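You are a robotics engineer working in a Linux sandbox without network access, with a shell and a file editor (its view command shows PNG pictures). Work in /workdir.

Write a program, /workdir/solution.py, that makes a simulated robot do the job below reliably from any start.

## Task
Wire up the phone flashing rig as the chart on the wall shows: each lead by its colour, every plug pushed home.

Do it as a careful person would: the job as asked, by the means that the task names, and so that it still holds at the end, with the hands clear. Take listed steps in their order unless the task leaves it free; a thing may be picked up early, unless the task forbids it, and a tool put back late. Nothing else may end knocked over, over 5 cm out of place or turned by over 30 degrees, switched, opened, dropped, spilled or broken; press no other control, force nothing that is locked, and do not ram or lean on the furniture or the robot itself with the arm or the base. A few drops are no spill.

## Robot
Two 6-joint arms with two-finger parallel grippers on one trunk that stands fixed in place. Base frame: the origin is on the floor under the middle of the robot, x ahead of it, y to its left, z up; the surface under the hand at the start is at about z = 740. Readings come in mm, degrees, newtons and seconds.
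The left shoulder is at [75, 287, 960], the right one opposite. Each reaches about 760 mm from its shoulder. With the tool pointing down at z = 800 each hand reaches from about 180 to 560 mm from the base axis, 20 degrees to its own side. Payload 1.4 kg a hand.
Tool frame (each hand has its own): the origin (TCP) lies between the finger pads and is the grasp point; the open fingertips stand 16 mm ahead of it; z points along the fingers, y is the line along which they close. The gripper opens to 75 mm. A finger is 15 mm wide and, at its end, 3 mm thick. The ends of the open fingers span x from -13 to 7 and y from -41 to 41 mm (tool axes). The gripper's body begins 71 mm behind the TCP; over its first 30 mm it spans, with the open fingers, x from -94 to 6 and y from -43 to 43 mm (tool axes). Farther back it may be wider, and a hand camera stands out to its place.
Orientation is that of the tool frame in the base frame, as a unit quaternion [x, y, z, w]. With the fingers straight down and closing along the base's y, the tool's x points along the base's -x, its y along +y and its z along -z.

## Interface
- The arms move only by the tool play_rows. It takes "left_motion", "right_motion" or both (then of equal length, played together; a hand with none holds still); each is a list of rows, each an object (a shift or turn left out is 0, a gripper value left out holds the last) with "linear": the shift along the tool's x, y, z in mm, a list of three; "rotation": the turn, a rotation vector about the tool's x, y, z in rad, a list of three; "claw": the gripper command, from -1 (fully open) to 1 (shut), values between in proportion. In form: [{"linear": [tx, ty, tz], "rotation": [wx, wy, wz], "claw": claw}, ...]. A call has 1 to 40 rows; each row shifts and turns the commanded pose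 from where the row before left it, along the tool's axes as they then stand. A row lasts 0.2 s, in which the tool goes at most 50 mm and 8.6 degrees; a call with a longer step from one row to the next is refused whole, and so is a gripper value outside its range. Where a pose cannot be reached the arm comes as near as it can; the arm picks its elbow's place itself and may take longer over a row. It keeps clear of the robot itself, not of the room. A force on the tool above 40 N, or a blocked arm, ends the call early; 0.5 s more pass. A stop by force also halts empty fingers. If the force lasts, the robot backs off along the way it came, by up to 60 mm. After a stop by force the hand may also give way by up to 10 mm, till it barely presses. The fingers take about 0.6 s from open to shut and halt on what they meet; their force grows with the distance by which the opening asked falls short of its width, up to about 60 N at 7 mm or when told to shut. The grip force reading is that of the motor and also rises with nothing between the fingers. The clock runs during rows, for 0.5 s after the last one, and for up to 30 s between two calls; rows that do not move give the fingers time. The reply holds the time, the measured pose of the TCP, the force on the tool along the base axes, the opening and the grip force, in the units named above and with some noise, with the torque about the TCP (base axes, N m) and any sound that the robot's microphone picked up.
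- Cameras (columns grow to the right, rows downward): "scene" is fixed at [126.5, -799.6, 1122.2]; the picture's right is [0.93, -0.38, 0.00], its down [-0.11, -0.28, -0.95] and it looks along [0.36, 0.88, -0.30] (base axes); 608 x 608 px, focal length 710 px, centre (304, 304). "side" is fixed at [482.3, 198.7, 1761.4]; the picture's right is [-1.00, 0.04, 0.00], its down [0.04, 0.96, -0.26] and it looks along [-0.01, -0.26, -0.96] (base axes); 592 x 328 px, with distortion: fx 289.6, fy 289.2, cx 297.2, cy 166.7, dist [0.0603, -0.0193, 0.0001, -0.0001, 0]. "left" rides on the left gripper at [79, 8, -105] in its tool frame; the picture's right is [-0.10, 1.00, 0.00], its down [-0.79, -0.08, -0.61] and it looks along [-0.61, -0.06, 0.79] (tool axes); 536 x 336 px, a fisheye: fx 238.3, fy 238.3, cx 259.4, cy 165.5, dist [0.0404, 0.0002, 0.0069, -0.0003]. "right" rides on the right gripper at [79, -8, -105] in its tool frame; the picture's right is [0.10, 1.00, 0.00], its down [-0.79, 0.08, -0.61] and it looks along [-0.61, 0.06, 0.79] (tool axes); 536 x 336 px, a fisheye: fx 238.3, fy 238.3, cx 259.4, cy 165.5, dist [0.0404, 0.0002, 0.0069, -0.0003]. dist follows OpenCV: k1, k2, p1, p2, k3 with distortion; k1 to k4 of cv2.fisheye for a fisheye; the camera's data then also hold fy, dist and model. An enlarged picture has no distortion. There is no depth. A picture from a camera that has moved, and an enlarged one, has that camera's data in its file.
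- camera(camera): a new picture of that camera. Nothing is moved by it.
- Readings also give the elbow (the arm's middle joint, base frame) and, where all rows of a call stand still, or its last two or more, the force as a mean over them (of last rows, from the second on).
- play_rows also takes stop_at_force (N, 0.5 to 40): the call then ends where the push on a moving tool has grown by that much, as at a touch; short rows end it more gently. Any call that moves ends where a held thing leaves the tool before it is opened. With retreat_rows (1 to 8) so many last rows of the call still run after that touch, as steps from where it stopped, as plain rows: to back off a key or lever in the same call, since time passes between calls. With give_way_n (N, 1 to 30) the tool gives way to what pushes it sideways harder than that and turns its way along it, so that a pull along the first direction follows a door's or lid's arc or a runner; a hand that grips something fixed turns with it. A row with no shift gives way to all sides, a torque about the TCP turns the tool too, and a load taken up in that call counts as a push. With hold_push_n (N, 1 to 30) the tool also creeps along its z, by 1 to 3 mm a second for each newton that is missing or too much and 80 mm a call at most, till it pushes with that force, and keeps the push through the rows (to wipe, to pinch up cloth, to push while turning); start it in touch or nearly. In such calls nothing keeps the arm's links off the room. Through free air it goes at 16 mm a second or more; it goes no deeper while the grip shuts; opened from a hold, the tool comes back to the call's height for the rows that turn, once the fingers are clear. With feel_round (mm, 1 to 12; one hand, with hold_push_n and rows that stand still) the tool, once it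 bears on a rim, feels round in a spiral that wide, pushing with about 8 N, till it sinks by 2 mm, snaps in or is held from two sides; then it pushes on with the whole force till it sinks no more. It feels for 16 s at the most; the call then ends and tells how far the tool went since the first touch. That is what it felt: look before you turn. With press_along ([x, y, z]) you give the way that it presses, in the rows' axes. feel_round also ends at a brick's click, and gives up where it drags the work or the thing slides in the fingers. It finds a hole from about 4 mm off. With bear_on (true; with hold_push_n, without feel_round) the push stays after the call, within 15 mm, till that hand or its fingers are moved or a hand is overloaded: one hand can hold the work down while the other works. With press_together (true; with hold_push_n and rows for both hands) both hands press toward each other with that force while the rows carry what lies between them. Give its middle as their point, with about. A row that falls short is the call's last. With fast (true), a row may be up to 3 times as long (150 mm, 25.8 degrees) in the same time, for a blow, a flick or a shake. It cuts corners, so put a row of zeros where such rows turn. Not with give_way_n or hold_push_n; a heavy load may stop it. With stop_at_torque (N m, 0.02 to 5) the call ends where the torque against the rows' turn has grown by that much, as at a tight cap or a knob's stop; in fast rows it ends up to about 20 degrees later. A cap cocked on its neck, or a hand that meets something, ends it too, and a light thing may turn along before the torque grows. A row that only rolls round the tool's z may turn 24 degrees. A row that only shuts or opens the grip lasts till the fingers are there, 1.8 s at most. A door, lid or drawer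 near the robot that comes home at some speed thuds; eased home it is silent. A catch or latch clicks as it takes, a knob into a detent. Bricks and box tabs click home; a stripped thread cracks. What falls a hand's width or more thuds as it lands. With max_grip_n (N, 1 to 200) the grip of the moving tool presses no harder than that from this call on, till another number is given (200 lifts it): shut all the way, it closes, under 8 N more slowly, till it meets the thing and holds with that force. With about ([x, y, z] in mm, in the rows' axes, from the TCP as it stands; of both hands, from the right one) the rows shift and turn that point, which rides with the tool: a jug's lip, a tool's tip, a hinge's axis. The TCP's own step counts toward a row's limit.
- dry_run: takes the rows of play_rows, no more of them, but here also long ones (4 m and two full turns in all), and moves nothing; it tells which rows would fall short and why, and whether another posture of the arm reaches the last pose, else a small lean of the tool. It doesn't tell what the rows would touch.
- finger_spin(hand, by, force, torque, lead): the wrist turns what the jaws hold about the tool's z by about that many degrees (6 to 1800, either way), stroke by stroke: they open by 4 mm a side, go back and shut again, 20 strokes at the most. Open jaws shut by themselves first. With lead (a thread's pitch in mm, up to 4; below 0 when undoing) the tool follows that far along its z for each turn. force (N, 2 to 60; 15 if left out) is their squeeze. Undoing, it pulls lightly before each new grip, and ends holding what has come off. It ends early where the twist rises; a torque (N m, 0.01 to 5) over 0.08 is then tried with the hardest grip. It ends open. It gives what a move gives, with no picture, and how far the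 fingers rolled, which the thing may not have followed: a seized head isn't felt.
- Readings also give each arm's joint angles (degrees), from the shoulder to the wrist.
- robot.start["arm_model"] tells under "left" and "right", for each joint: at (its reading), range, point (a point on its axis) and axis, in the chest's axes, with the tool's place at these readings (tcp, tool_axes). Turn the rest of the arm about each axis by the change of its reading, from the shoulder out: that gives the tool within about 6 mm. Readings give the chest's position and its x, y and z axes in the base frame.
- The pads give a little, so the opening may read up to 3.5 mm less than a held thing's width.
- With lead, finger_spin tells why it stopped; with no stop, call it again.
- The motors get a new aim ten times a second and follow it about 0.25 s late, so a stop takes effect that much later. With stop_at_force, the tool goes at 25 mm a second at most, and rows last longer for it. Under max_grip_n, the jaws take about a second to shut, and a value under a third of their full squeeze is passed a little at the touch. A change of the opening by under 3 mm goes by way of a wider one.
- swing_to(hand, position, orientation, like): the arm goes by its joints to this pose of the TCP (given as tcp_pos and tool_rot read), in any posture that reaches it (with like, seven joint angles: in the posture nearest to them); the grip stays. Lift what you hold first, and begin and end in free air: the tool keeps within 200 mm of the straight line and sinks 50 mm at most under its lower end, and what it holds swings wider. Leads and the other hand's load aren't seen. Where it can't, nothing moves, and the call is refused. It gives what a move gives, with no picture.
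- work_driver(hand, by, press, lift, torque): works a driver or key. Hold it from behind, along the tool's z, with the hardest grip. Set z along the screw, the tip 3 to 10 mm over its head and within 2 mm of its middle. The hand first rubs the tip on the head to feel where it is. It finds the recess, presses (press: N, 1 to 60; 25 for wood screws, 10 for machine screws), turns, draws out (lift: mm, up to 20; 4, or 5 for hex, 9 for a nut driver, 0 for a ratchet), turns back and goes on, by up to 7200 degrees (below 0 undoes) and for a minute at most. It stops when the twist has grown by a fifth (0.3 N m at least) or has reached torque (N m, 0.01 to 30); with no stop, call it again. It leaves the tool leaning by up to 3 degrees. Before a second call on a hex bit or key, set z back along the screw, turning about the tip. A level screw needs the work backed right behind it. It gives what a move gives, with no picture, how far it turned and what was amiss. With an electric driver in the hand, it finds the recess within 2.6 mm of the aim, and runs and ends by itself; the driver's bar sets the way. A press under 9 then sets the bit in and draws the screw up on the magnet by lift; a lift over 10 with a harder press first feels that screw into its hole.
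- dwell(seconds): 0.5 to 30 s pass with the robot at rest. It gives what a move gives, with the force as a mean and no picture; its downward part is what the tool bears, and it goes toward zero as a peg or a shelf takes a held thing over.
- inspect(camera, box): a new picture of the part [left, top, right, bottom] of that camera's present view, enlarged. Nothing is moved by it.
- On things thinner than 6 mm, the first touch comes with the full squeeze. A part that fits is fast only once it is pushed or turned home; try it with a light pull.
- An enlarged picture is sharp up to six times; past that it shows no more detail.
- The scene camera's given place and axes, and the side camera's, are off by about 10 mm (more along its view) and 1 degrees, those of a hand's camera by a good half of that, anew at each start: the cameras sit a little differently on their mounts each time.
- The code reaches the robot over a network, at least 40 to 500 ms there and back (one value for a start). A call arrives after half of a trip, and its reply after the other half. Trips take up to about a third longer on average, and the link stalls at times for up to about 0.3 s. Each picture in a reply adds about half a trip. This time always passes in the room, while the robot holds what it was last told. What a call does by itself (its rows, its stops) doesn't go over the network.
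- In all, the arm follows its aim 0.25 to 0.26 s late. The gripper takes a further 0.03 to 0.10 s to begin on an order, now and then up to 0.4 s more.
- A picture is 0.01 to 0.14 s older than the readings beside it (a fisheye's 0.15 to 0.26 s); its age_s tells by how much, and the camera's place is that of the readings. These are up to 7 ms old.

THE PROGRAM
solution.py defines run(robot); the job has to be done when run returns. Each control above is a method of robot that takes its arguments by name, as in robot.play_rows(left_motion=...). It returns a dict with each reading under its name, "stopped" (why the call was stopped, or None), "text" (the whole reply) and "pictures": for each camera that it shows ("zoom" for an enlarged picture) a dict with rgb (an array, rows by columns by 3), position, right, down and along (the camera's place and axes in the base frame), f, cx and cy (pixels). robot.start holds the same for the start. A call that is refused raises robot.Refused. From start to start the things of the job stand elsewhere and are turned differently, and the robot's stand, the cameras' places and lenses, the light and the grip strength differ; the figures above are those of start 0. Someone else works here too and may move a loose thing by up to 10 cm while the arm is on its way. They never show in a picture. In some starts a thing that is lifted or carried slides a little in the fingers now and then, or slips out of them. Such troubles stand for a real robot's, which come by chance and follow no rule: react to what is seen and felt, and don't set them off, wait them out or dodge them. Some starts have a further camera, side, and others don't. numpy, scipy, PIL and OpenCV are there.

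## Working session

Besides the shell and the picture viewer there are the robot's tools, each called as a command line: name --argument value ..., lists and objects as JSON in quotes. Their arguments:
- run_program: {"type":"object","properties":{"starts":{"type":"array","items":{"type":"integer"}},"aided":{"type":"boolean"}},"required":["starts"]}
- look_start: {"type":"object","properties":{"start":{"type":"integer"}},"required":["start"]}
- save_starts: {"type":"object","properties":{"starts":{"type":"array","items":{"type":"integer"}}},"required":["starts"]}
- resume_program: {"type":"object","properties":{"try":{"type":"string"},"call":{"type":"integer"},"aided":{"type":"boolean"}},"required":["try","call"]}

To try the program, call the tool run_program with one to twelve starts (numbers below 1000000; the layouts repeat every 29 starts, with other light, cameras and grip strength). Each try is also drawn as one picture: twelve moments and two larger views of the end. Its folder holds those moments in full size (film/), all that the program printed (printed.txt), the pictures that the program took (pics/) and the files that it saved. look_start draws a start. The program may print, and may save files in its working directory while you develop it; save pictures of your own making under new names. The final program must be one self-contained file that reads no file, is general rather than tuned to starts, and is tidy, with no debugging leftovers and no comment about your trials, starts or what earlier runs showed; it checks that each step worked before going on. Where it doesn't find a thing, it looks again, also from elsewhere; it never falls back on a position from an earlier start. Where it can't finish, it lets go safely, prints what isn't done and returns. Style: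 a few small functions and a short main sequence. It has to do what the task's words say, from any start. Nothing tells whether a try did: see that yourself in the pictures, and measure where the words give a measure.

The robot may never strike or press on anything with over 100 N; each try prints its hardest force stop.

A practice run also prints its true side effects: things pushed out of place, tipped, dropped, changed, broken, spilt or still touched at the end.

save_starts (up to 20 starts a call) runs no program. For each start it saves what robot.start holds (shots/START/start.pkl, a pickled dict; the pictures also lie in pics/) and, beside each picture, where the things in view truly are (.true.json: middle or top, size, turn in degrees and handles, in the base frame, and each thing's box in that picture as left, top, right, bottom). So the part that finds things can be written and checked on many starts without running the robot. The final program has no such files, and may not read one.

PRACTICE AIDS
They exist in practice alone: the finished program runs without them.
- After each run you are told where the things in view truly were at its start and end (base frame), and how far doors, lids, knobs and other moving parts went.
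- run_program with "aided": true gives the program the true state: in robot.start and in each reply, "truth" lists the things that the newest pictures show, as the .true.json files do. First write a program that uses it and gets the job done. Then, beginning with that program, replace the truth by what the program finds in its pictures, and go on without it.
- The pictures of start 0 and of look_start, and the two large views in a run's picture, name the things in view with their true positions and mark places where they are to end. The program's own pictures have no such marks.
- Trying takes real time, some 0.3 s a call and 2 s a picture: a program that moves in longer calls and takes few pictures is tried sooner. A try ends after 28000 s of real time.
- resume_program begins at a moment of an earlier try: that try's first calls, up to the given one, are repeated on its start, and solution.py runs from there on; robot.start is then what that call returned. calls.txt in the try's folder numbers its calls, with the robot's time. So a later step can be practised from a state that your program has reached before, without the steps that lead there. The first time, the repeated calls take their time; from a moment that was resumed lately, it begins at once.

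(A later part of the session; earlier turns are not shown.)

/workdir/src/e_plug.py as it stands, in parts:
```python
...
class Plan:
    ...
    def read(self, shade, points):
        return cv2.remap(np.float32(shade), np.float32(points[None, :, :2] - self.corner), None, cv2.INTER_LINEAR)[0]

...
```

run_program --starts '[20,0,1,6,7,12,26,15]'

```text
start 20: the program ran to its end; ended at 1159 s after 745 calls; force stops 1, the hardest at 40 N; side effects: fl meter tipped; picture: runs/016_start20/film.png
truly, at the start (base frame, mm): red lead middle [431.0, 80.0, 742.0]; red plug middle [436.0, 326.0, 745.0], turned -1.0 degrees; red plug middle [435.0, -167.0, 745.0], turned -175.0 degrees; orange lead middle [352.0, -12.0, 742.0]; orange plug middle [405.0, 228.0, 745.0], turned -13.0 degrees; orange plug middle [304.0, -255.0, 745.0], turned 168.0 degrees; white lead middle [422.0, -105.0, 743.0]; white plug middle [414.0, 141.0, 747.0], turned -3.0 degrees; white plug middle [448.0, -348.0, 744.0], turned -173.0 degrees; green lead middle [258.0, -25.0, 742.0]; green plug middle [276.0, 219.0, 744.0], turned -4.0 degrees; green plug middle [239.0, -271.0, 745.0], turned 176.0 degrees; bench supply middle [545.0, 48.0, 795.0], turned -84.0 degrees; phone cradle middle [559.0, -140.0, 776.0], turned -90.0 degrees; flashing unit middle [541.0, -310.0, 783.0], turned -88.0 degrees; current meter middle [555.0, 208.0, 788.0], turned -83.0 degrees
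truly, at the end (base frame, mm): red lead middle [370.0, 112.0, 754.0]; red plug middle [444.0, 286.0, 746.0], turned 133.0 degrees; red plug middle [459.0, 72.0, 776.0], turned -83.0 degrees; orange lead middle [351.0, -11.0, 743.0]; orange plug middle [396.0, 231.0, 746.0], turned -9.0 degrees; orange plug middle [302.0, -253.0, 746.0], turned 171.0 degrees; white lead middle [393.0, -135.0, 779.0]; white plug middle [471.0, 0.0, 776.0], turned -80.0 degrees; white plug middle [474.0, -311.0, 830.0], turned -162.0 degrees; green lead middle [258.0, -25.0, 742.0]; green plug middle [276.0, 219.0, 744.0], turned -4.0 degrees; green plug middle [239.0, -271.0, 745.0], turned 176.0 degrees; flashing unit middle [416.0, -302.0, 783.0], turned -70.0 degrees; current meter middle [531.0, 275.0, 800.0], turned -61.0 degrees; phone cradle middle [559.0, -140.0, 776.0], turned -90.0 degrees; bench supply middle [551.0, 48.0, 795.0], turned -82.0 degrees
Stopped: dev time limit
Not done: red lead to meter IN, white lead to flasher POWER, white lead to supply USB, orange lead to meter OUT, orange lead to cradle BATTERY, green lead to flasher DATA, green lead to cradle PHONE.

start 0: the program ran to its end; ended at 1160 s after 700 calls; force stops 0; side effects: none; picture: runs/016_start0/film.png
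truly, at the start (base frame, mm): red lead middle [422.0, 3.0, 743.0]; red plug middle [410.0, 248.0, 745.0], turned 2.0 degrees; red plug middle [437.0, -243.0, 745.0], turned -179.0 degrees; orange lead middle [330.0, 87.0, 742.0]; orange plug middle [336.0, 334.0, 745.0], turned -1.0 degrees; orange plug middle [328.0, -160.0, 745.0], turned 179.0 degrees; white lead middle [404.0, -100.0, 742.0]; white plug middle [426.0, 145.0, 745.0], turned -9.0 degrees; white plug middle [394.0, -345.0, 744.0], turned 178.0 degrees; green lead middle [304.0, -5.0, 743.0]; green plug middle [338.0, 238.0, 746.0], turned -13.0 degrees; green plug middle [279.0, -251.0, 745.0], turned 174.0 degrees; phone cradle middle [546.0, -128.0, 776.0], turned -86.0 degrees; bench supply middle [559.0, 35.0, 795.0], turned -90.0 degrees; flashing unit middle [550.0, -313.0, 783.0], turned -107.0 degrees; current meter middle [560.0, 186.0, 788.0], turned -86.0 degrees
truly, at the end (base frame, mm): red lead middle [370.0, 98.0, 754.0]; red plug middle [484.0, 213.0, 776.0], turned -86.0 degrees; red plug middle [475.0, 70.0, 776.0], turned -88.0 degrees; orange lead middle [315.0, 55.0, 749.0]; orange plug middle [488.0, 149.0, 776.0], turned -87.0 degrees; orange plug middle [313.0, -149.0, 746.0], turned -154.0 degrees; white lead middle [373.0, -105.0, 754.0]; white plug middle [475.0, -1.0, 776.0], turned -91.0 degrees; white plug middle [487.0, -258.0, 775.0], turned -108.0 degrees; green lead middle [342.0, -229.0, 765.0]; green plug middle [462.0, -156.0, 803.0], turned -86.0 degrees; green plug middle [469.0, -324.0, 776.0], turned -107.0 degrees; flashing unit middle [550.0, -313.0, 783.0], turned -107.0 degrees; current meter middle [560.0, 185.0, 787.0], turned -86.0 degrees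; phone cradle middle [546.0, -128.0, 776.0], turned -86.0 degrees; bench supply middle [560.0, 35.0, 795.0], turned -90.0 degrees
Stopped: dev time limit
Not done: orange lead to cradle BATTERY, green lead to cradle PHONE.

start 1: the program ran to its end; ended at 1174 s after 854 calls; force stops 0; side effects: fl meter tipped; picture: runs/016_start1/film.png
truly, at the start (base frame, mm): red lead middle [441.0, 160.0, 742.0]; red plug middle [468.0, 396.0, 745.0], turned -24.0 degrees; red plug middle [450.0, -84.0, 745.0], turned 177.0 degrees; orange lead middle [419.0, 31.0, 744.0]; orange plug middle [481.0, 266.0, 745.0], turned -3.0 degrees; orange plug middle [363.0, -203.0, 745.0], turned 178.0 degrees; white lead middle [432.0, -79.0, 742.0]; white plug middle [402.0, 165.0, 745.0], turned 5.0 degrees; white plug middle [457.0, -323.0, 744.0], turned -172.0 degrees; green lead middle [289.0, -26.0, 742.0]; green plug middle [313.0, 218.0, 744.0], turned -6.0 degrees; green plug middle [265.0, -272.0, 745.0], turned 174.0 degrees; bench supply middle [559.0, 85.0, 795.0], turned -90.0 degrees; current meter middle [563.0, 257.0, 788.0], turned -94.0 degrees; phone cradle middle [559.0, -90.0, 776.0], turned -90.0 degrees; flashing unit middle [562.0, -255.0, 783.0], turned -95.0 degrees
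truly, at the end (base frame, mm): red lead middle [354.0, 111.0, 754.0]; red plug middle [386.0, 273.0, 746.0], turned -56.0 degrees; red plug middle [475.0, 119.0, 776.0], turned -88.0 degrees; orange lead middle [336.0, 67.0, 749.0]; orange plug middle [400.0, 260.0, 746.0], turned -44.0 degrees; orange plug middle [474.0, -55.0, 765.0], turned -92.0 degrees; white lead middle [365.0, -88.0, 755.0]; white plug middle [472.0, 47.0, 776.0], turned -88.0 degrees; white plug middle [487.0, -216.0, 775.0], turned -95.0 degrees; green lead middle [347.0, -189.0, 750.0]; green plug middle [460.0, -92.0, 744.0], turned -89.0 degrees; green plug middle [482.0, -285.0, 776.0], turned -93.0 degrees; current meter middle [539.0, 343.0, 800.0], turned -71.0 degrees; flashing unit middle [559.0, -257.0, 783.0], turned -95.0 degrees; bench supply middle [559.0, 84.0, 795.0], turned -90.0 degrees; phone cradle middle [559.0, -90.0, 776.0], turned -89.0 degrees
Stopped: dev time limit
Not done: red lead to meter IN, orange lead to meter OUT, green lead to cradle PHONE.

start 6: the program ran to its end; ended at 1159 s after 745 calls; force stops 2, the hardest at 40 N; side effects: none; picture: runs/016_start6/film.png
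truly, at the start (base frame, mm): red lead middle [518.0, 62.0, 742.0]; red plug middle [552.0, 306.0, 745.0], turned -8.0 degrees; red plug middle [495.0, -183.0, 745.0], turned 175.0 degrees; orange lead middle [437.0, -61.0, 743.0]; orange plug middle [476.0, 180.0, 745.0], turned 2.0 degrees; orange plug middle [421.0, -299.0, 745.0], turned -168.0 degrees; white lead middle [458.0, -151.0, 743.0]; white plug middle [480.0, 86.0, 747.0], turned -24.0 degrees; white plug middle [497.0, -389.0, 744.0], turned -174.0 degrees; green lead middle [372.0, -162.0, 742.0]; green plug middle [308.0, 74.0, 744.0], turned 15.0 degrees; green plug middle [437.0, -400.0, 745.0], turned -165.0 degrees; phone cradle middle [594.0, -188.0, 776.0], turned -91.0 degrees; flashing unit middle [592.0, -351.0, 783.0], turned -85.0 degrees; bench supply middle [598.0, -12.0, 795.0], turned -81.0 degrees
truly, at the end (base frame, mm): red lead middle [405.0, 103.0, 756.0]; red plug middle [545.0, 187.0, 776.0], turned -91.0 degrees; red plug middle [509.0, 12.0, 776.0], turned -84.0 degrees; orange lead middle [417.0, -14.0, 754.0]; orange plug middle [545.0, 123.0, 776.0], turned -91.0 degrees; orange plug middle [511.0, -150.0, 765.0], turned -91.0 degrees; white lead middle [411.0, -147.0, 748.0]; white plug middle [440.0, 85.0, 745.0], turned -31.0 degrees; white plug middle [513.0, -324.0, 776.0], turned -86.0 degrees; green lead middle [394.0, -301.0, 764.0]; green plug middle [508.0, -207.0, 803.0], turned -91.0 degrees; green plug middle [521.0, -392.0, 776.0], turned -85.0 degrees; flashing unit middle [592.0, -351.0, 783.0], turned -85.0 degrees; phone cradle middle [595.0, -188.0, 776.0], turned -91.0 degrees; current meter middle [619.0, 155.0, 788.0], turned -90.0 degrees
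Stopped: dev time limit
Not done: white lead to supply USB, orange lead to meter OUT.

start 7: the program ran to its end; ended at 1156 s after 793 calls; force stops 0; side effects: none; picture: runs/016_start7/film.png
truly, at the start (base frame, mm): red lead middle [480.0, -18.0, 743.0]; red plug middle [491.0, 228.0, 746.0], turned -2.0 degrees; red plug middle [444.0, -261.0, 746.0], turned 164.0 degrees; orange lead middle [423.0, 59.0, 743.0]; orange plug middle [407.0, 303.0, 745.0], turned -5.0 degrees; orange plug middle [487.0, -178.0, 746.0], turned -158.0 degrees; white lead middle [462.0, -92.0, 742.0]; white plug middle [452.0, 153.0, 745.0], turned 4.0 degrees; white plug middle [485.0, -334.0, 744.0], turned -179.0 degrees; green lead middle [370.0, -102.0, 743.0]; green plug middle [458.0, 121.0, 750.0], turned -37.0 degrees; green plug middle [329.0, -344.0, 745.0], turned 170.0 degrees; bench supply middle [591.0, 42.0, 795.0], turned -80.0 degrees; phone cradle middle [600.0, -146.0, 776.0], turned -90.0 degrees; current meter middle [619.0, 205.0, 788.0], turned -90.0 degrees; flashing unit middle [596.0, -320.0, 783.0], turned -97.0 degrees
truly, at the end (base frame, mm): red lead middle [423.0, -35.0, 769.0]; red plug middle [469.0, 115.0, 776.0], turned -43.0 degrees; red plug middle [492.0, 7.0, 776.0], turned -63.0 degrees; orange lead middle [434.0, -58.0, 773.0]; orange plug middle [526.0, 81.0, 776.0], turned -38.0 degrees; orange plug middle [514.0, -109.0, 766.0], turned -92.0 degrees; white lead middle [419.0, -150.0, 758.0]; white plug middle [525.0, -56.0, 776.0], turned -66.0 degrees; white plug middle [525.0, -277.0, 776.0], turned -97.0 degrees; green lead middle [410.0, -206.0, 768.0]; green plug middle [513.0, -166.0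, 803.0], turned -95.0 degrees; green plug middle [518.0, -345.0, 776.0], turned -98.0 degrees; flashing unit middle [596.0, -320.0, 783.0], turned -97.0 degrees; current meter middle [543.0, 160.0, 788.0], turned -35.0 degrees; phone cradle middle [600.0, -146.0, 776.0], turned -90.0 degrees
Stopped: dev time limit
Not done: red lead to meter IN, red lead to supply DC, white lead to supply USB, orange lead to meter OUT, orange lead to cradle BATTERY.

start 12: the program ran to its end; ended at 815 s after 584 calls; force stops 0; side effects: none; picture: runs/016_start12/film.png
truly, at the start (base frame, mm): red lead middle [447.0, 67.0, 743.0]; red plug middle [430.0, 311.0, 746.0], turned 2.0 degrees; red plug middle [440.0, -176.0, 746.0], turned 169.0 degrees; orange lead middle [332.0, 74.0, 742.0]; orange plug middle [300.0, 318.0, 745.0], turned 8.0 degrees; orange plug middle [366.0, -171.0, 745.0], turned -172.0 degrees; white lead middle [441.0, -80.0, 743.0]; white plug middle [374.0, 154.0, 745.0], turned 27.0 degrees; white plug middle [465.0, -323.0, 744.0], turned -176.0 degrees; green lead middle [376.0, -21.0, 744.0]; green plug middle [422.0, 199.0, 744.0], turned -28.0 degrees; green plug middle [428.0, -251.0, 745.0], turned -168.0 degrees; bench supply middle [541.0, 88.0, 795.0], turned -93.0 degrees; current meter middle [537.0, 253.0, 788.0], turned -82.0 degrees; flashing unit middle [556.0, -252.0, 783.0], turned -85.0 degrees; phone cradle middle [547.0, -99.0, 776.0], turned -90.0 degrees
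truly, at the end (base frame, mm): red lead middle [333.0, 196.0, 755.0]; red plug middle [457.0, 275.0, 776.0], turned -83.0 degrees; red plug middle [461.0, 129.0, 776.0], turned -94.0 degrees; orange lead middle [355.0, 57.0, 757.0]; orange plug middle [466.0, 211.0, 776.0], turned -82.0 degrees; orange plug middle [463.0, -61.0, 766.0], turned -92.0 degrees; white lead middle [363.0, -110.0, 758.0]; white plug middle [454.0, 56.0, 775.0], turned -87.0 degrees; white plug middle [477.0, -224.0, 775.0], turned -86.0 degrees; green lead middle [374.0, -162.0, 760.0]; green plug middle [461.0, -119.0, 804.0], turned -93.0 degrees; green plug middle [484.0, -292.0, 775.0], turned -86.0 degrees; current meter middle [535.0, 253.0, 788.0], turned -82.0 degrees; flashing unit middle [556.0, -252.0, 783.0], turned -85.0 degrees; bench supply middle [543.0, 88.0, 795.0], turned -94.0 degrees; phone cradle middle [547.0, -99.0, 776.0], turned -90.0 degrees
All four leads are plugged in as the chart shows.

start 26: the program ran to its end; ended at 1162 s after 730 calls; force stops 0; side effects: none; picture: runs/016_start26/film.png
truly, at the start (base frame, mm): red lead middle [480.0, 167.0, 742.0]; red plug middle [473.0, 413.0, 745.0], turned 2.0 degrees; red plug middle [487.0, -80.0, 745.0], turned -178.0 degrees; orange lead middle [373.0, 202.0, 743.0]; orange plug middle [402.0, 446.0, 745.0], turned 0.0 degrees; orange plug middle [343.0, -43.0, 745.0], turned 173.0 degrees; white lead middle [402.0, 135.0, 743.0]; white plug middle [358.0, 374.0, 745.0], turned 10.0 degrees; white plug middle [457.0, -99.0, 746.0], turned -174.0 degrees; green lead middle [435.0, 18.0, 743.0]; green plug middle [405.0, 257.0, 744.0], turned 21.0 degrees; green plug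 middle [460.0, -227.0, 745.0], turned -173.0 degrees; bench supply middle [601.0, 181.0, 795.0], turned -96.0 degrees; current meter middle [590.0, 343.0, 788.0], turned -85.0 degrees; flashing unit middle [582.0, -145.0, 783.0], turned -86.0 degrees; phone cradle middle [594.0, 10.0, 776.0], turned -90.0 degrees
truly, at the end (base frame, mm): red lead middle [455.0, 229.0, 758.0]; red plug middle [510.0, 368.0, 776.0], turned -84.0 degrees; red plug middle [469.0, 187.0, 749.0], turned -70.0 degrees; orange lead middle [414.0, 205.0, 756.0]; orange plug middle [515.0, 305.0, 776.0], turned -86.0 degrees; orange plug middle [509.0, 46.0, 766.0], turned -92.0 degrees; white lead middle [452.0, 164.0, 780.0]; white plug middle [514.0, 155.0, 775.0], turned -98.0 degrees; white plug middle [425.0, 15.0, 750.0], turned -56.0 degrees; green lead middle [415.0, 143.0, 757.0]; green plug middle [415.0, 123.0, 748.0], turned -154.0 degrees; green plug middle [495.0, -41.0, 746.0], turned -136.0 degrees; current meter middle [587.0, 342.0, 788.0], turned -86.0 degrees; bench supply middle [603.0, 181.0, 795.0], turned -97.0 degrees; flashing unit middle [576.0, -130.0, 783.0], turned -100.0 degrees
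Stopped: dev time limit
Not done: red lead to supply DC.

start 15: the program ran to its end; ended at 1158 s after 737 calls; force stops 2, the hardest at 40 N; side effects: fl meter tipped; picture: runs/016_start15/film.png
truly, at the start (base frame, mm): red lead middle [452.0, 119.0, 742.0]; red plug middle [465.0, 366.0, 745.0], turned -4.0 degrees; red plug middle [462.0, -126.0, 745.0], turned -169.0 degrees; orange lead middle [370.0, 51.0, 742.0]; orange plug middle [381.0, 297.0, 745.0], turned -2.0 degrees; orange plug middle [363.0, -196.0, 745.0], turned 178.0 degrees; white lead middle [427.0, -33.0, 742.0]; white plug middle [423.0, 214.0, 745.0], turned 1.0 degrees; white plug middle [430.0, -278.0, 744.0], turned -179.0 degrees; green lead middle [298.0, -1.0, 742.0]; green plug middle [315.0, 244.0, 744.0], turned -4.0 degrees; green plug middle [282.0, -247.0, 745.0], turned 176.0 degrees; bench supply middle [550.0, 86.0, 795.0], turned -87.0 degrees; current meter middle [568.0, 245.0, 788.0], turned -88.0 degrees; flashing unit middle [539.0, -256.0, 783.0], turned -91.0 degrees; phone cradle middle [549.0, -95.0, 776.0], turned -97.0 degrees
truly, at the end (base frame, mm): red lead middle [355.0, 130.0, 756.0]; red plug middle [412.0, 300.0, 746.0], turned -53.0 degrees; red plug middle [467.0, 120.0, 776.0], turned -87.0 degrees; orange lead middle [340.0, 88.0, 746.0]; orange plug middle [376.0, 308.0, 746.0], turned -21.0 degrees; orange plug middle [470.0, -48.0, 766.0], turned -98.0 degrees; white lead middle [352.0, -82.0, 756.0]; white plug middle [467.0, 47.0, 776.0], turned -86.0 degrees; white plug middle [462.0, -222.0, 776.0], turned -91.0 degrees; green lead middle [341.0, -190.0, 765.0]; green plug middle [461.0, -107.0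, 803.0], turned -95.0 degrees; green plug middle [462.0, -290.0, 776.0], turned -90.0 degrees; current meter middle [530.0, 335.0, 800.0], turned -45.0 degrees; flashing unit middle [537.0, -257.0, 783.0], turned -90.0 degrees; phone cradle middle [549.0, -94.0, 776.0], turned -97.0 degrees; bench supply middle [552.0, 87.0, 795.0], turned -88.0 degrees
Stopped: dev time limit
Not done: red lead to meter IN, orange lead to meter OUT.
```

```bash
cd /workdir && cut -c1-230 runs/016_start1/notes.txt | head -60; grep -h "=====" runs/016_start12/notes.txt
```

```text
===== meter IN t=122.4 real=281 cpu=64
[cp50] [23 examine] examine left [(0.88, 11)] [473.1 414.2 744.8  -0.2   0.   65.4]
way ('left', (45, 0, 0, 0)) clutter 0
[24 high] [25 low] found [2.  2.3 0.7] guess [470.9 415.2 746.7] fit [470.6 414.3 746.1  -0.9  -1.2  65.9] 0.75
down [ 0.2 -0.9  0.4 -0.  -0.3  0. ] [-1.6, -0.1, 3.5]
[26 down] gap 9.1 11
lifted [-93.6  72.1 101.8   0.6   0.8  69.6] [1.2, 1.3, -2.1] 9.2
above [-53.4   1.2 108.8   0.   -2.9   0.5] [1.9, 0.1, 0.2] 9.2
[27 above] panel [ 0.3  0.6 -0.4  0.2 -0.   0.2] (77, 78, 92)
panel [-0.7 -1.9  2.3 -0.  -0.2 -0.1] (38, 38, 92)
[30 held] held [-0.  -0.1  2.3 -0.   0.5 -0. ] 0.71
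panel [-0.6  0.4  0.1 -0.   0.1 -0. ] (38, 38, 92)
[cp82] near [-11.6   0.8  -0.6  -0.3  -2.4   0.2] [-1.8, 0.9, 0.9] 9.1
felt [0.8, -0.4, -1.2] snap it sank and bears again, or is held from ['ch: [6.9, -0.5, 1.8]']
bear -4 [7.1, -0.5, -5.5] -6.13 False
bear 0 [-5.3, 0.0, 4.1] 0.5 False
after [-6.3 -1.  -0.6 -0.6  2.   0.1] [-5.3, 0.0, 4.1] 9.1
[32 failed] panel None 0
[34 held] held [-0.   0.5  0.4  0.  -1.  -0. ] 0.72
trouble in insert the left hand is held back 9.4 [-22.0, -0.9, 17.7]
[35 trouble] HEARD 111 pop
TROUBLE the left hand is held back
===== meter IN t=201.3 real=455 cpu=69
[cp118] [37 examine] examine left [(0.9, 11)] [477.8 451.2 745.3  -0.9  -0.2  26.4]
way ('left', (45, 0, 0, 0)) clutter 0
[38 high] [39 low] found [2.8 1.6 0.2] guess [476.9 452.8 747.2] fit [476.4 453.5 746.2  -2.8  -1.2  26.8] 0.88
down [ 1.3  0.1  0.1 -0.  -0.2  0.1] [-4.0, -1.5, 6.8]
[40 down] gap 9.8 11
lifted [-74.6 103.1 100.   -0.1   1.   30.8] [1.9, 1.0, -1.9] 9.8
above [-55.2   2.7 106.3   0.2  -2.8   0.7] [1.2, 0.5, 0.5] 9.8
[41 above] panel None 0
refound None
panel None 0
[44 held] held [-0.   0.2  2.  -0.  -0.5  0. ] 0.81
panel None 0
trouble in insert the socket cannot be seen 9.7 [-0.2, 0.3, -0.4]
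[46 trouble] TROUBLE the socket cannot be seen
===== meter IN t=253.4 real=561 cpu=72
[cp168] [48 examine] examine left [(0.89, 11)] [477.  454.  745.4  -0.7  -0.2  23.5]
way ('left', (45, 0, 0, 0)) clutter 0
relay left 4.5 [-67.   -5.5  -3.2   0.    0.   24. ] Grasp(tilt=45, skew=0, lean=0, flipped=0) to [477.  414.  745.4   0.    0.   23.5]
down [-0.4 -0.6  1.3  0.1 -0.3 -0.1] [-1.3, -2.0, 6.3]
[49 down] gap 1.5 4.5
[51 examine] examine left [(0.93, 11)] [479.4 404.5 745.5  -0.4  -0.    4.3]
way ('left', (45, 0, 0, 0)) clutter 0
[52 high] [53 low] found [2.9 0.2 0. ] guess [479.4 405.1 747.3] fit [479.6 405.3 745.8  -2.1   0.1   4.8] 0.83
TROUBLE the left hand is held back
===== supply DC t=297.8 real=627 cpu=75
[cp205] [55 examine] examine left [(0.9, 11)] [450.4  -2.2 745.3   0.2   0.1 -82.1]
way ('left', (45, 10, 0, 0)) clutter 0
[56 high] [57 low] found [3.1 1.  0.2] guess [451.3  -2.1 747.3] fit [451.4  -1.6 745.9   1.7  -2.3 -82.5] 0.9
down [-2.6  3.2  2.5 -0.7 -1.   0.4] [0.8, 1.2, 2.5]
[58 down] gap 9.3 11
lifted [-80.4 -85.5 110.2  -0.    0.4 -71.8] [0.6, -2.0, -0.8] 9.5
above [-56.6   1.5 104.2  -0.6  -2.5  -0.6] [-0.8, 0.1, -0.7] 9.4
[59 above] panel [-1.3 -1.3  0.2 -0.1  0.2  0.1] (89, 102, 108)
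panel [-0.1  2.4  2.   0.1 -0.1  0.5] (42, 46, 108)
[62 held] held [-0.   0.1  1.1  0.   0.5  0. ] 0.84
panel [-0.1 -0.   0.3  0.  -0.2 -0. ] (42, 47, 108)
[cp244] near [-10.9  -1.   -0.4  -0.   -2.4  -0. ] [-1.1, 0.4, 0.3] 9.4
===== meter IN t=122.6 real=288 cpu=65
===== supply DC t=182.7 real=423 cpu=68
===== flasher POWER t=318.8 real=694 cpu=74
===== supply USB t=377.6 real=820 cpu=77
===== meter OUT t=494.7 real=1029 cpu=84
===== cradle BATTERY t=560.0 real=1161 cpu=88
===== flasher DATA t=622.8 real=1297 cpu=91
===== cradle PHONE t=694.7 real=1453 cpu=95
===== check t=762.7 real=1630 cpu=99
```

View /workdir/runs/016_start1/film.png

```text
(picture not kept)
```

```bash
cd /workdir && cat > tools/pushes.py <<'E'
import sys,glob,re
for f in sorted(glob.glob(f'/workdir/runs/{sys.argv[1]}_*/notes.txt')):
    label='';L=open(f).read().splitlines()
    for i,l in enumerate(L):
        if '=====' in l: label=l.split('=====')[1].split(' t=')[0].split()[-1]
        if l.startswith('felt'):
            out=[]
            for m in L[i+1:i+9]:
                if m.startswith('bear'): out.append('b'+re.sub(r', ',',',m[5:]).replace('False','').replace('True','SNAP'))
                if m.startswith('after'): out.append(m.split(']')[0][5:]+']'); break
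            if len(sys.argv)>2 and 'snap' in l: continue
            print(f.split('/')[-2][9:],label,re.sub(r"it sank and.*held from",'sank',l[5:]).replace(', ',','),' '.join(out))
E
python3 tools/pushes.py 016 | sed 's/  */ /g' | cut -c1-250
```

```text
0 IN [-0.3,-1.8,0.4] snap sank ['uch: [7.1,0.6,2.0]'] b-4 [3.7,-0.6,-3.8] -0.87 b0 [-1.5,-0.4,-0.8] 0.46 [-2.4 0.2 0.4 1.1 0.9 -0.6]
0 DC [-0.7,-1.2,-0.3] snap sank ['uch: [7.3,0.2,1.8]'] b-4 [3.7,-1.5,-1.1] -2.19 b0 [-0.4,0.8,-0.6] 1.48 [ 2.6 -0. -0.9 1.5 1.3 -1.3]
0 POWER [0.0,0.6,-0.3] snap it sank and bears again,or is held fro ['ch: [5.4,-3.9,2.2]'] b-4 [4.7,-0.5,-3.6] -1.37 b0 [-0.6,0.2,0.3] 1.45 [-0.1 -0.2 1.1 0.8 1.1 2.1]
0 USB [-14.4,-5.7,2.0] None ['ch: [3.3,-2.9,0.5]'] b17 [-16.8,-6.6,2.3] 0.21 b0 [-2.2,1.2,-0.6] -4.03 b-4 [2.2,1.4,-0.5] -8.29 b0 [-0.7,-0.8,0.1] 2.0 [-7. 19.8 21.2 -0.3 -2. -0. ]
0 USB [1.5,1.1,0.4] snap it sank and bears again,or is held fro ['ch: [7.1,-0.8,2.0]'] b-4 [4.4,2.4,-1.7] -2.3 b0 [-0.1,-0.9,-0.3] 1.9 [ 4.1 1.3 2. -1.9 0.8 2. ]
0 OUT [0.3,-0.8,0.3] snap sank ['uch: [7.1,0.5,1.4]'] b-4 [-0.1,0.1,-2.4] -0.82 b0 [-0.1,0.1,-2.4] 0.0 [-1. -0.4 0.2 1.4 0.5 -1.1]
0 DATA [1.3,0.4,-0.8] snap it sank and bears again,or is held fro ['ch: [7.1,-2.7,3.8]'] b-4 [3.7,-0.7,-2.1] -0.64 b0 [-2.8,0.5,2.0] 0.73 [-2.7 -0.2 1.6 -0.5 3.9 0.8]
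0 PHONE [1.9,0.2,0.5] snap it sank and bears again,or is held fro ['uch: [5.6,0.5,0.8]'] b-4 [5.1,1.5,-3.1] -0.69 
1 IN [0.8,-0.4,-1.2] snap sank ['ch: [6.9,-0.5,1.8]'] b-4 [7.1,-0.5,-5.5] -6.13 b0 [-5.3,0.0,4.1] 0.5 [-6.3 -1. -0.6 -0.6 2. 0.1]
1 DC [0.5,-1.0,-0.8] snap sank ['uch: [7.2,0.2,1.5]'] b-4 [3.4,-0.3,-2.0] -1.18 b0 [0.8,-0.8,0.3] 0.78 [ 5. -0.9 -0.4 1.6 1.3 -1.2]
1 POWER [0.9,0.0,-0.5] snap it sank and bears again,or is held fro ['ch: [6.8,-1.9,3.1]'] b-4 [3.8,0.7,-3.1] -0.68 b0 [1.2,1.1,-1.1] 0.01 [-2.5 0.2 0.5 -1.3 2.9 1.2]
1 USB [0.2,1.7,-1.4] None it sank and bears again,or is held fro ['ch: [6.4,-1.4,2.8]'] b17 [-16.9,-5.1,6.6] 2.71 b0 [-0.2,4.2,3.5] -1.84 b-4 [4.5,5.6,-0.9] -0.85 b0 [-2.0,-2.2,-0.9] -0.8 [ 5.7 -0.5 -0.8 -4.3 4.1 3.6]
1 BATTERY [-16.7,5.3,4.2] None ['h: [2.3,-0.3,-0.3]'] b17 [-16.7,5.3,4.2] 0.0 b0 [-0.1,-2.5,-1.6] -4.33 b-4 [3.2,-3.5,-2.5] -12.24 b0 [-0.5,0.0,-1.2] 3.07 [-18.4 -1.8 2.4 0.7 -1.9 -0.5]
1 BATTERY [-12.4,4.7,4.3] None ['ch: [4.1,-0.2,4.2]'] b17 [-17.0,7.1,7.3] 1.83 b0 [-1.2,-0.1,-0.3] -4.77 b-4 [4.1,0.3,-6.1] -1.71 b0 [-0.4,2.7,-6.6] 0.54 [-5.2 -2.9 0.9 2.5 -0.4 0.2]
1 BATTERY [1.4,-0.7,0.1] snap sank ['uch: [7.2,0.4,2.5]'] b-4 [3.0,-3.8,-1.8] -1.96 b0 [-1.0,1.2,0.1] 1.65 [-1.5 1.3 0.1 4.3 2.7 -2.5]
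1 DATA [-15.7,-1.1,2.3] None ['ch: [6.6,-1.1,0.0]'] b17 [-16.4,0.0,1.6] 1.22 b0 [-0.3,0.2,-3.9] -3.11 b-4 [0.2,-0.1,-0.7] -3.71 b0 [0.2,-0.1,-0.7] 0.0 [-6.4 3.5 8.8 -1.5 1.6 -0.5]
1 DATA [0.0,0.2,1.7] snap it sank and bears again,or is held fro ['ch: [7.0,-0.7,1.8]'] b-4 [6.5,0.7,-5.6] -4.93 b0 [-6.0,0.1,4.3] -1.13 [-6.7 0.3 -0.3 0.3 0.9 0.4]
1 PHONE [-7.6,0.0,-1.0] None ['ch: [4.3,0.4,-0.9]'] 
12 IN [0.1,-0.4,-0.6] snap sank ['uch: [6.7,1.5,2.2]'] b-4 [4.8,-0.4,-4.0] -1.57 b0 [-8.3,-1.4,8.0] 0.23 [-3.1 1.1 -0.8 0.6 2.6 -0.8]
12 DC [-10.9,-0.7,7.5] None ['ch: [3.4,-0.1,0.4]'] b17 [-16.6,3.3,5.0] 3.09 b0 [-0.8,0.7,-1.7] -4.99 b-4 [1.1,-0.3,-1.1] -8.25 b0 [1.1,-0.3,-1.1] 0.0 [ -7.9 -12.5 18.4 0.7 -1.7 -0.7]
12 DC [0.5,-0.8,0.0] snap sank ['ch: [6.3,-0.4,0.8]'] b-4 [4.9,-1.1,-2.3] -0.77 b0 [-2.0,-0.3,1.2] 0.8 [ 4.5 0.7 -0.3 1. 0.1 -0.5]
12 POWER [1.0,0.8,-1.4] snap it sank and bears again,or is held fro ['uch: [7.4,0.0,4.2]'] b-4 [3.2,0.6,-1.8] -0.42 b0 [2.7,0.7,-0.9] 0.02 [ 0.9 0.1 0.1 -1. 6.3 0.4]
12 USB [1.2,1.9,-1.1] None it sank and bears again,or is held fro ['ch: [6.1,-1.9,2.7]'] b17 [-16.0,-3.8,8.1] 6.29 b0 [-1.2,0.7,2.6] -5.71 b-4 [3.5,2.2,-0.7] -3.13 b0 [-0.1,-1.6,-0.7] 0.95 [-3.4 1.2 -0.8 -3.2 1.3 2.6]
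12 OUT [-1.2,-0.9,1.6] snap sank ['uch: [7.0,1.2,1.4]'] b-4 [3.1,1.2,-2.9] -2.3 b0 [-3.1,2.0,0.7] 1.2 [ 2. 0.2 -0.8 0.5 0.3 -0.8]
12 BATTERY [0.7,-1.8,-0.1] snap sank ['uch: [7.7,0.0,2.3]'] b-4 [3.2,-3.2,-2.4] -2.88 b0 [-1.1,0.7,-1.3] 1.43 [ 3.8 -1. -1.2 3.5 3.4 -2.7]
12 DATA [0.9,0.8,-1.1] snap it sank and bears again,or is held fro ['ch: [8.7,-0.8,0.7]'] b-4 [4.3,0.8,-5.5] -1.36 b0 [0.6,-0.3,2.0] 0.53 [-0.5 -2.5 -3.3 3.4 5.5 1.3]
12 PHONE [1.1,2.0,-0.8] snap it sank and bears again,or is held fro ['ch: [6.8,-1.6,2.7]'] b-4 [3.5,1.0,-1.1] -1.46 b0 [-0.9,-0.5,-0.5] 0.55 [ 0.9 1.7 0.5 -0.6 2.6 1.9]
15 IN [-0.7,-0.5,-0.1] snap sank ['uch: [6.5,0.3,0.7]'] b-4 [7.2,-1.1,-4.1] -12.07 b0 [-7.4,0.9,5.6] -4.74 [-18.5 -1.3 -0.5 -0.1 -0.6 -0.1]
15 DC [-15.1,7.1,5.5] None ['uch: [5.1,4.0,1.5]'] b17 [-18.3,9.3,6.3] 0.18 b0 [0.0,-0.4,-0.5] -4.89 b-4 [2.0,0.2,-0.5] -8.88 b0 [1.2,-1.2,-1.5] 0.87 [-11.8 -31.9 20.1 -0.9 -1.9 -0.3]
15 DC [0.6,-1.4,-0.2] snap sank ['ch: [7.0,-0.2,0.5]'] b-4 [3.7,-0.9,-0.7] -1.04 b0 [-1.0,0.1,-1.4] 1.0 [ 3. 0.8 0.1 2.5 -0.8 -0.3]
15 POWER [-0.7,0.4,1.1] snap it sank and bears again,or is held fro ['ch: [6.2,-0.9,1.4]'] b-4 [6.2,0.9,-4.6] -2.33 b0 [-6.7,0.7,5.5] 0.38 [-3.2 -2.1 0. -1.2 0.6 0.2]
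15 USB [1.1,2.0,-0.2] snap it sank and bears again,or is held fro ['ch: [6.5,-1.3,3.3]'] b-4 [3.0,2.0,-1.6] -2.81 b0 [-1.9,-0.8,-0.5] 2.15 [-2.2 0. 0.8 -2.8 3.1 3.3]
15 BATTERY [0.5,1.0,0.1] snap sank ['ch: [7.3,-0.7,1.8]'] b-4 [2.8,-2.6,-0.6] -1.93 b0 [-0.7,1.6,0.6] 1.6 [ 0.9 -0.2 0.2 3.6 1.9 -2. ]
15 DATA [1.8,1.1,-0.6] snap it sank and bears again,or is held fro ['ch: [7.5,-0.5,3.3]'] b-4 [3.0,-0.4,-2.7] -0.39 b0 [-0.2,-0.9,-0.7] 0.2 [-3.6 0.2 1. 0.5 3.4 0.6]
15 PHONE [-0.3,0.4,-0.2] snap it sank and bears again,or is held fro ['ch: [6.3,-2.7,2.3]'] b-4 [4.7,0.9,-2.1] -2.0 b0 [-1.1,-0.4,-0.8] 1.59 [ 1. 0.6 -0.6 -1. 2.5 2.8]
20 IN [-1.0,-1.4,0.2] None sank ['uch: [3.1,0.6,0.5]'] b17 [-16.3,-1.5,14.0] 5.77 SNAP b0 [-4.8,1.1,3.6] -2.37 b-4 [6.2,0.1,-4.3] -8.67 b0 [-5.3,-0.1,4.7] 1.07 [-9.3 0.6 -1.4 0.9 0.1 -0.3]
20 DC [-10.7,-2.2,3.2] None ['ch: [2.4,0.8,-0.3]'] b17 [-16.7,0.4,6.1] 1.35 b0 [-0.7,-0.4,-2.2] -4.0 b-4 [1.3,-1.3,-0.4] -10.14 b0 [1.3,-1.3,-0.4] 0.0 [-14.9 -10.2 15.8 0.3 -2. 0.1]
20 DC [-0.4,0.4,0.3] snap sank ['uch: [7.1,1.2,2.1]'] b-4 [3.7,-0.9,-1.2] -1.73 b0 [-1.1,0.4,-1.0] 1.22 [ 1.5 -0.3 -0.3 1.9 1.2 -2.3]
20 POWER [-1.0,0.2,1.9] snap it sank and bears again,or is held fro ['uch: [5.3,0.0,0.8]'] b-4 [5.2,0.4,-4.3] -9.06 b0 [-12.3,-1.7,11.7] -7.5 [-17.4 -3.3 -1. -0.9 0.1 -0.6]
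20 POWER [-0.3,-0.5,0.6] snap it sank and bears again,or is held fro ['uch: [4.2,1.0,0.8]'] b-4 [5.4,1.0,-5.9] -5.7 b0 [10.1,0.1,-11.1] -13.08 [-19.8 -3. 0.7 -1.4 -1.4 -1. ]
20 USB [-15.3,-3.8,11.4] None ['ch: [1.9,-0.2,0.8]'] b17 [-21.4,-7.2,12.4] -0.72 b0 [-0.9,0.0,3.9] -0.62 b-4 [4.6,3.2,-2.3] -2.04 b0 [2.0,1.4,1.7] 0.31 [ 2.1 1.2 -1.9 0.4 -3.9 -0. ]
20 USB [-20.5,-6.5,6.5] None ['ch: [3.7,-1.0,0.4]'] b17 [-17.0,-7.5,9.2] -5.09 b0 [0.8,1.0,1.8] 2.6 b-4 [1.3,1.3,-0.5] -13.23 b0 [-0.7,-0.7,0.5] 1.4 [-7.9 -3.1 -5.4 -1.4 1.8 1.4]
20 USB [-14.1,-7.8,8.7] None ['uch: [1.3,0.4,0.9]'] b17 [-19.1,-12.0,10.0] -1.11 b0 [1.5,0.7,0.8] -1.94 b-4 [3.0,-0.2,-0.6] -0.45 b0 [-4.0,-2.9,3.2] 1.45 [ 2.6 0.5 -2.2 -1.4 -3.4 -1.2]
20 USB [-13.0,-5.8,4.3] None ['uch: [1.0,0.8,0.5]'] b17 [-16.4,-7.1,4.6] -0.86 b0 [0.7,1.1,0.2] -1.89 b-4 [0.2,1.0,-1.0] -12.08 b0 [0.2,1.0,-1.0] 0.0 [-19.5 13. 5.8 3.4 -1.5 0.1]
20 USB [-13.2,-2.0,7.4] None ['uch: [1.2,0.6,1.0]'] b17 [-16.8,-4.9,7.7] 1.66 b0 [0.1,1.1,-1.3] -3.69 b-4 [0.6,0.5,-0.8] -10.54 b0 [0.6,0.5,-0.8] 0.0 [-15.1 4.7 9.6 3.6 -6.2 0.1]
20 USB [-12.2,-4.3,3.2] None ['ch: [1.8,-2.9,1.7]'] b17 [-16.9,-8.4,4.0] -0.28 b0 [-1.3,0.8,-1.2] -2.82 b-4 [0.7,1.9,-0.3] -8.56 b0 [0.7,1.9,-0.3] 0.0 [-14.7 20.6 22.8 2.4 -6.9 -1. ]
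20 USB [0.4,0.6,-1.2] snap it sank and bears again,or is held fro ['uch: [6.0,0.2,2.2]'] b-4 [3.2,2.1,-1.9] -1.45 b0 [-0.7,-0.6,0.2] 0.81 [ 0.3 1. -0.1 -3.2 1.9 2. ]
26 IN [-0.1,-0.5,0.3] snap sank ['uch: [6.7,0.6,1.1]'] b-4 [6.6,0.3,-4.6] -1.8 b0 [-5.6,-0.9,4.3] 0.13 [-2.5 0.6 0.4 -0.4 0.4 0.1]
26 DC [-9.3,1.8,1.4] None ['ch: [3.7,0.8,-1.7]'] b17 [-24.0,4.5,5.8] -0.08 b0 [-2.2,0.9,-2.4] -1.9 b-4 [0.8,-0.6,-0.6] -2.64 b0 [0.8,-0.6,-0.6] 0.0 [-5.6 -2.1 23.4 -0.2 -4.1 -0.1]
26 DC [-12.5,2.1,4.5] None ['ch: [4.2,-2.0,1.3]'] b17 [-16.4,3.6,7.0] 0.78 b0 [-0.9,1.3,-3.4] -3.41 b-4 [2.3,-0.9,-1.2] -3.51 b0 [1.2,0.6,0.0] -5.6 [-12.7 -16.1 28. -0.1 -1.5 -0.2]
26 DC [-14.6,1.0,5.2] None ['ch: [3.5,0.0,-0.3]'] b17 [-15.9,0.9,5.1] 0.62 b0 [1.1,-1.1,-4.3] -2.22 b-4 [2.1,0.1,-1.1] -3.07 b0 [1.2,0.7,-0.4] -0.47 [-7.5 0.2 25.6 -0.1 -2. -0.2]
26 POWER [0.4,-2.4,-0.5] snap sank ['uch: [6.2,2.0,1.6]'] b-4 [4.0,-3.5,0.6] -2.32 b0 [-1.5,0.1,0.2] 2.09 [ 5.6 1.9 -0. 6.6 5. -5.1]
26 USB [0.3,-1.0,-0.1] snap sank ['ch: [7.8,-0.6,3.0]'] b-4 [4.0,-1.6,-2.8] -0.71 b0 [-1.1,0.1,-0.4] 0.68 [-6.4 0.8 0.4 0.7 3.9 -0.7]
26 OUT [0.6,-0.3,0.2] snap sank ['uch: [6.6,0.8,0.9]'] b-4 [4.7,0.4,-3.4] -0.41 b0 [-6.4,0.2,5.5] -2.49 [-4.1 1.5 0.4 0.3 0.4 -0.2]
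26 BATTERY [0.7,0.4,0.4] snap sank ['ch: [6.8,-0.2,1.4]'] b-4 [4.6,-2.6,-2.4] -1.86 b0 [-2.0,0.9,0.0] 1.76 [ 0.8 0.4 0.3 3.1 0.5 -1.1]
26 DATA [1.7,0.7,-2.7] snap it sank and bears again,or is held fro ['uch: [7.3,0.7,3.4]'] b-4 [3.5,0.0,-1.8] -0.49 b0 [0.3,0.6,-0.3] 0.04 [-1.9 1.4 0.5 -2.2 3.7 0.8]
26 PHONE [0.5,0.6,-0.7] snap it sank and bears again,or is held fro ['ch: [5.1,-0.2,2.1]'] b-4 [2.9,1.4,1.8] -1.86 b0 [0.1,0.7,-0.1] 0.82 [ 1. 1.4 -0.6 -3.2 2.6 2.7]
26 DC [-15.2,-1.3,6.6] None ['h: [-6.2,-7.3,5.3]'] 
6 IN [1.1,-0.4,0.2] snap sank ['uch: [7.0,0.1,1.4]'] b-4 [3.5,-0.8,-1.9] -0.81 b0 [0.9,0.1,-0.8] 0.7 [-4.2 0.5 0.3 1.1 0.8 -0.5]
6 DC [-0.3,-0.1,-0.1] snap sank ['uch: [7.3,1.9,2.5]'] b-4 [4.0,-2.1,-0.7] -2.3 b0 [-1.3,1.4,-0.6] 1.8 [ 2.9 0.5 -0.6 2.4 2.7 -3.2]
6 POWER [0.1,-1.0,-0.5] snap it sank and bears again,or is held fro ['uch: [6.1,0.2,2.3]'] b-4 [4.0,-0.6,-3.1] -0.65 b0 [-1.0,-0.5,-1.2] 0.17 [-0.6 0.5 -0. 0.2 2. -0.8]
6 BATTERY [0.1,0.4,-0.7] snap it sank and bears again,or is held fro ['ch: [8.0,-0.7,0.5]'] b-4 [3.1,1.3,-0.9] -1.02 b0 [-0.1,0.6,-1.2] 0.75 [-2.3 -0.4 -2.6 -1.4 3.5 1.8]
6 DATA [0.8,-0.5,0.1] snap it sank and bears again,or is held fro ['uch: [7.1,0.8,1.7]'] b-4 [3.1,-0.3,-1.8] -0.83 b0 [-1.0,0.5,-0.4] 0.75 [-0.8 0.1 0.4 1.1 0.3 -0.4]
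6 PHONE [-0.2,0.5,0.4] snap it sank and bears again,or is held fro ['ch: [5.9,-0.1,1.9]'] b-4 [4.2,0.5,-2.8] -0.68 b0 [-0.5,0.4,-0.7] 0.5 [-1.2 0.2 0.1 -1.6 1.4 0.4]
6 OUT [0.3,-0.5,0.8] snap sank ['uch: [7.3,0.2,1.7]'] b-4 [4.3,-1.1,-0.9] -1.29 
7 IN [-14.6,1.3,3.6] None ['uch: [4.7,0.2,0.2]'] b17 [-16.4,0.3,5.0] 0.96 b0 [-0.5,0.4,-2.8] -5.82 b-4 [2.0,-1.0,-0.1] -3.67 b0 [1.2,0.0,-0.7] -0.52 [-11.9 -5.8 27.7 0.3 -1.5 -0.1]
7 IN [1.6,-1.0,-0.3] snap sank ['uch: [6.9,0.1,1.1]'] b-4 [4.5,-0.5,-3.5] -0.82 b0 [-1.7,-0.4,0.9] 0.62 [-2.4 1.1 0.3 0.1 0.1 -0.2]
7 DC [-1.2,1.8,-0.1] snap sank ['uch: [7.0,2.0,1.1]'] b-4 [5.2,-1.6,-2.1] -2.27 b0 [0.9,-1.2,0.9] 2.01 [ 7.2 -0.2 -1. 2.6 1.8 -4.1]
7 POWER [1.0,1.6,0.1] snap it sank and bears again,or is held fro ['ch: [5.6,-1.1,1.3]'] b-4 [4.9,0.4,-1.8] -0.54 b0 [-5.2,0.5,3.2] 0.98 [-0.3 0.1 0.2 -0.3 1. 0.3]
7 USB [1.3,0.8,-2.1] None it sank and bears again,or is held fro ['uch: [6.0,0.2,3.4]'] b17 [-17.7,-5.1,10.4] 5.03 SNAP b0 [-0.3,-0.1,2.7] -3.38 b-4 [3.8,2.1,-1.5] -1.9 b0 [-1.7,-2.2,0.5] 1.63 [ 1.1 -0.1 0.1 -2.5 3.7 1.6]
7 OUT [-0.6,-0.8,-0.8] snap sank ['ch: [7.0,-0.1,1.1]'] b-4 [7.8,-2.1,-5.0] -1.99 b0 [-2.1,1.1,1.2] 0.91 [-3.5 -0.2 1. 1.3 -0.2 -0.4]
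7 BATTERY [2.2,-2.9,0.9] snap sank ['uch: [6.9,0.2,1.2]'] b-4 [4.2,3.4,-3.0] -3.1 b0 [1.0,-0.8,1.1] -5.61 [ -7. 11. -36.2 8.4 5.7 -2.9]
7 DATA [0.3,0.6,-0.2] snap it sank and bears again,or is held fro ['ch: [7.2,-0.8,2.4]'] b-4 [4.5,-0.5,-3.1] -0.52 b0 [-0.9,1.4,0.0] 0.35 [0.1 1. 0.4 0.5 2.4 0.2]
7 PHONE [-0.2,0.5,-1.3] snap it sank and bears again,or is held fro ['ch: [5.1,-0.5,2.2]'] b-4 [4.8,0.4,-1.8] -1.13 b0 [1.0,1.1,0.3] 0.71 [-3.2 0.5 0.8 -1. 1.9 1.4]
```

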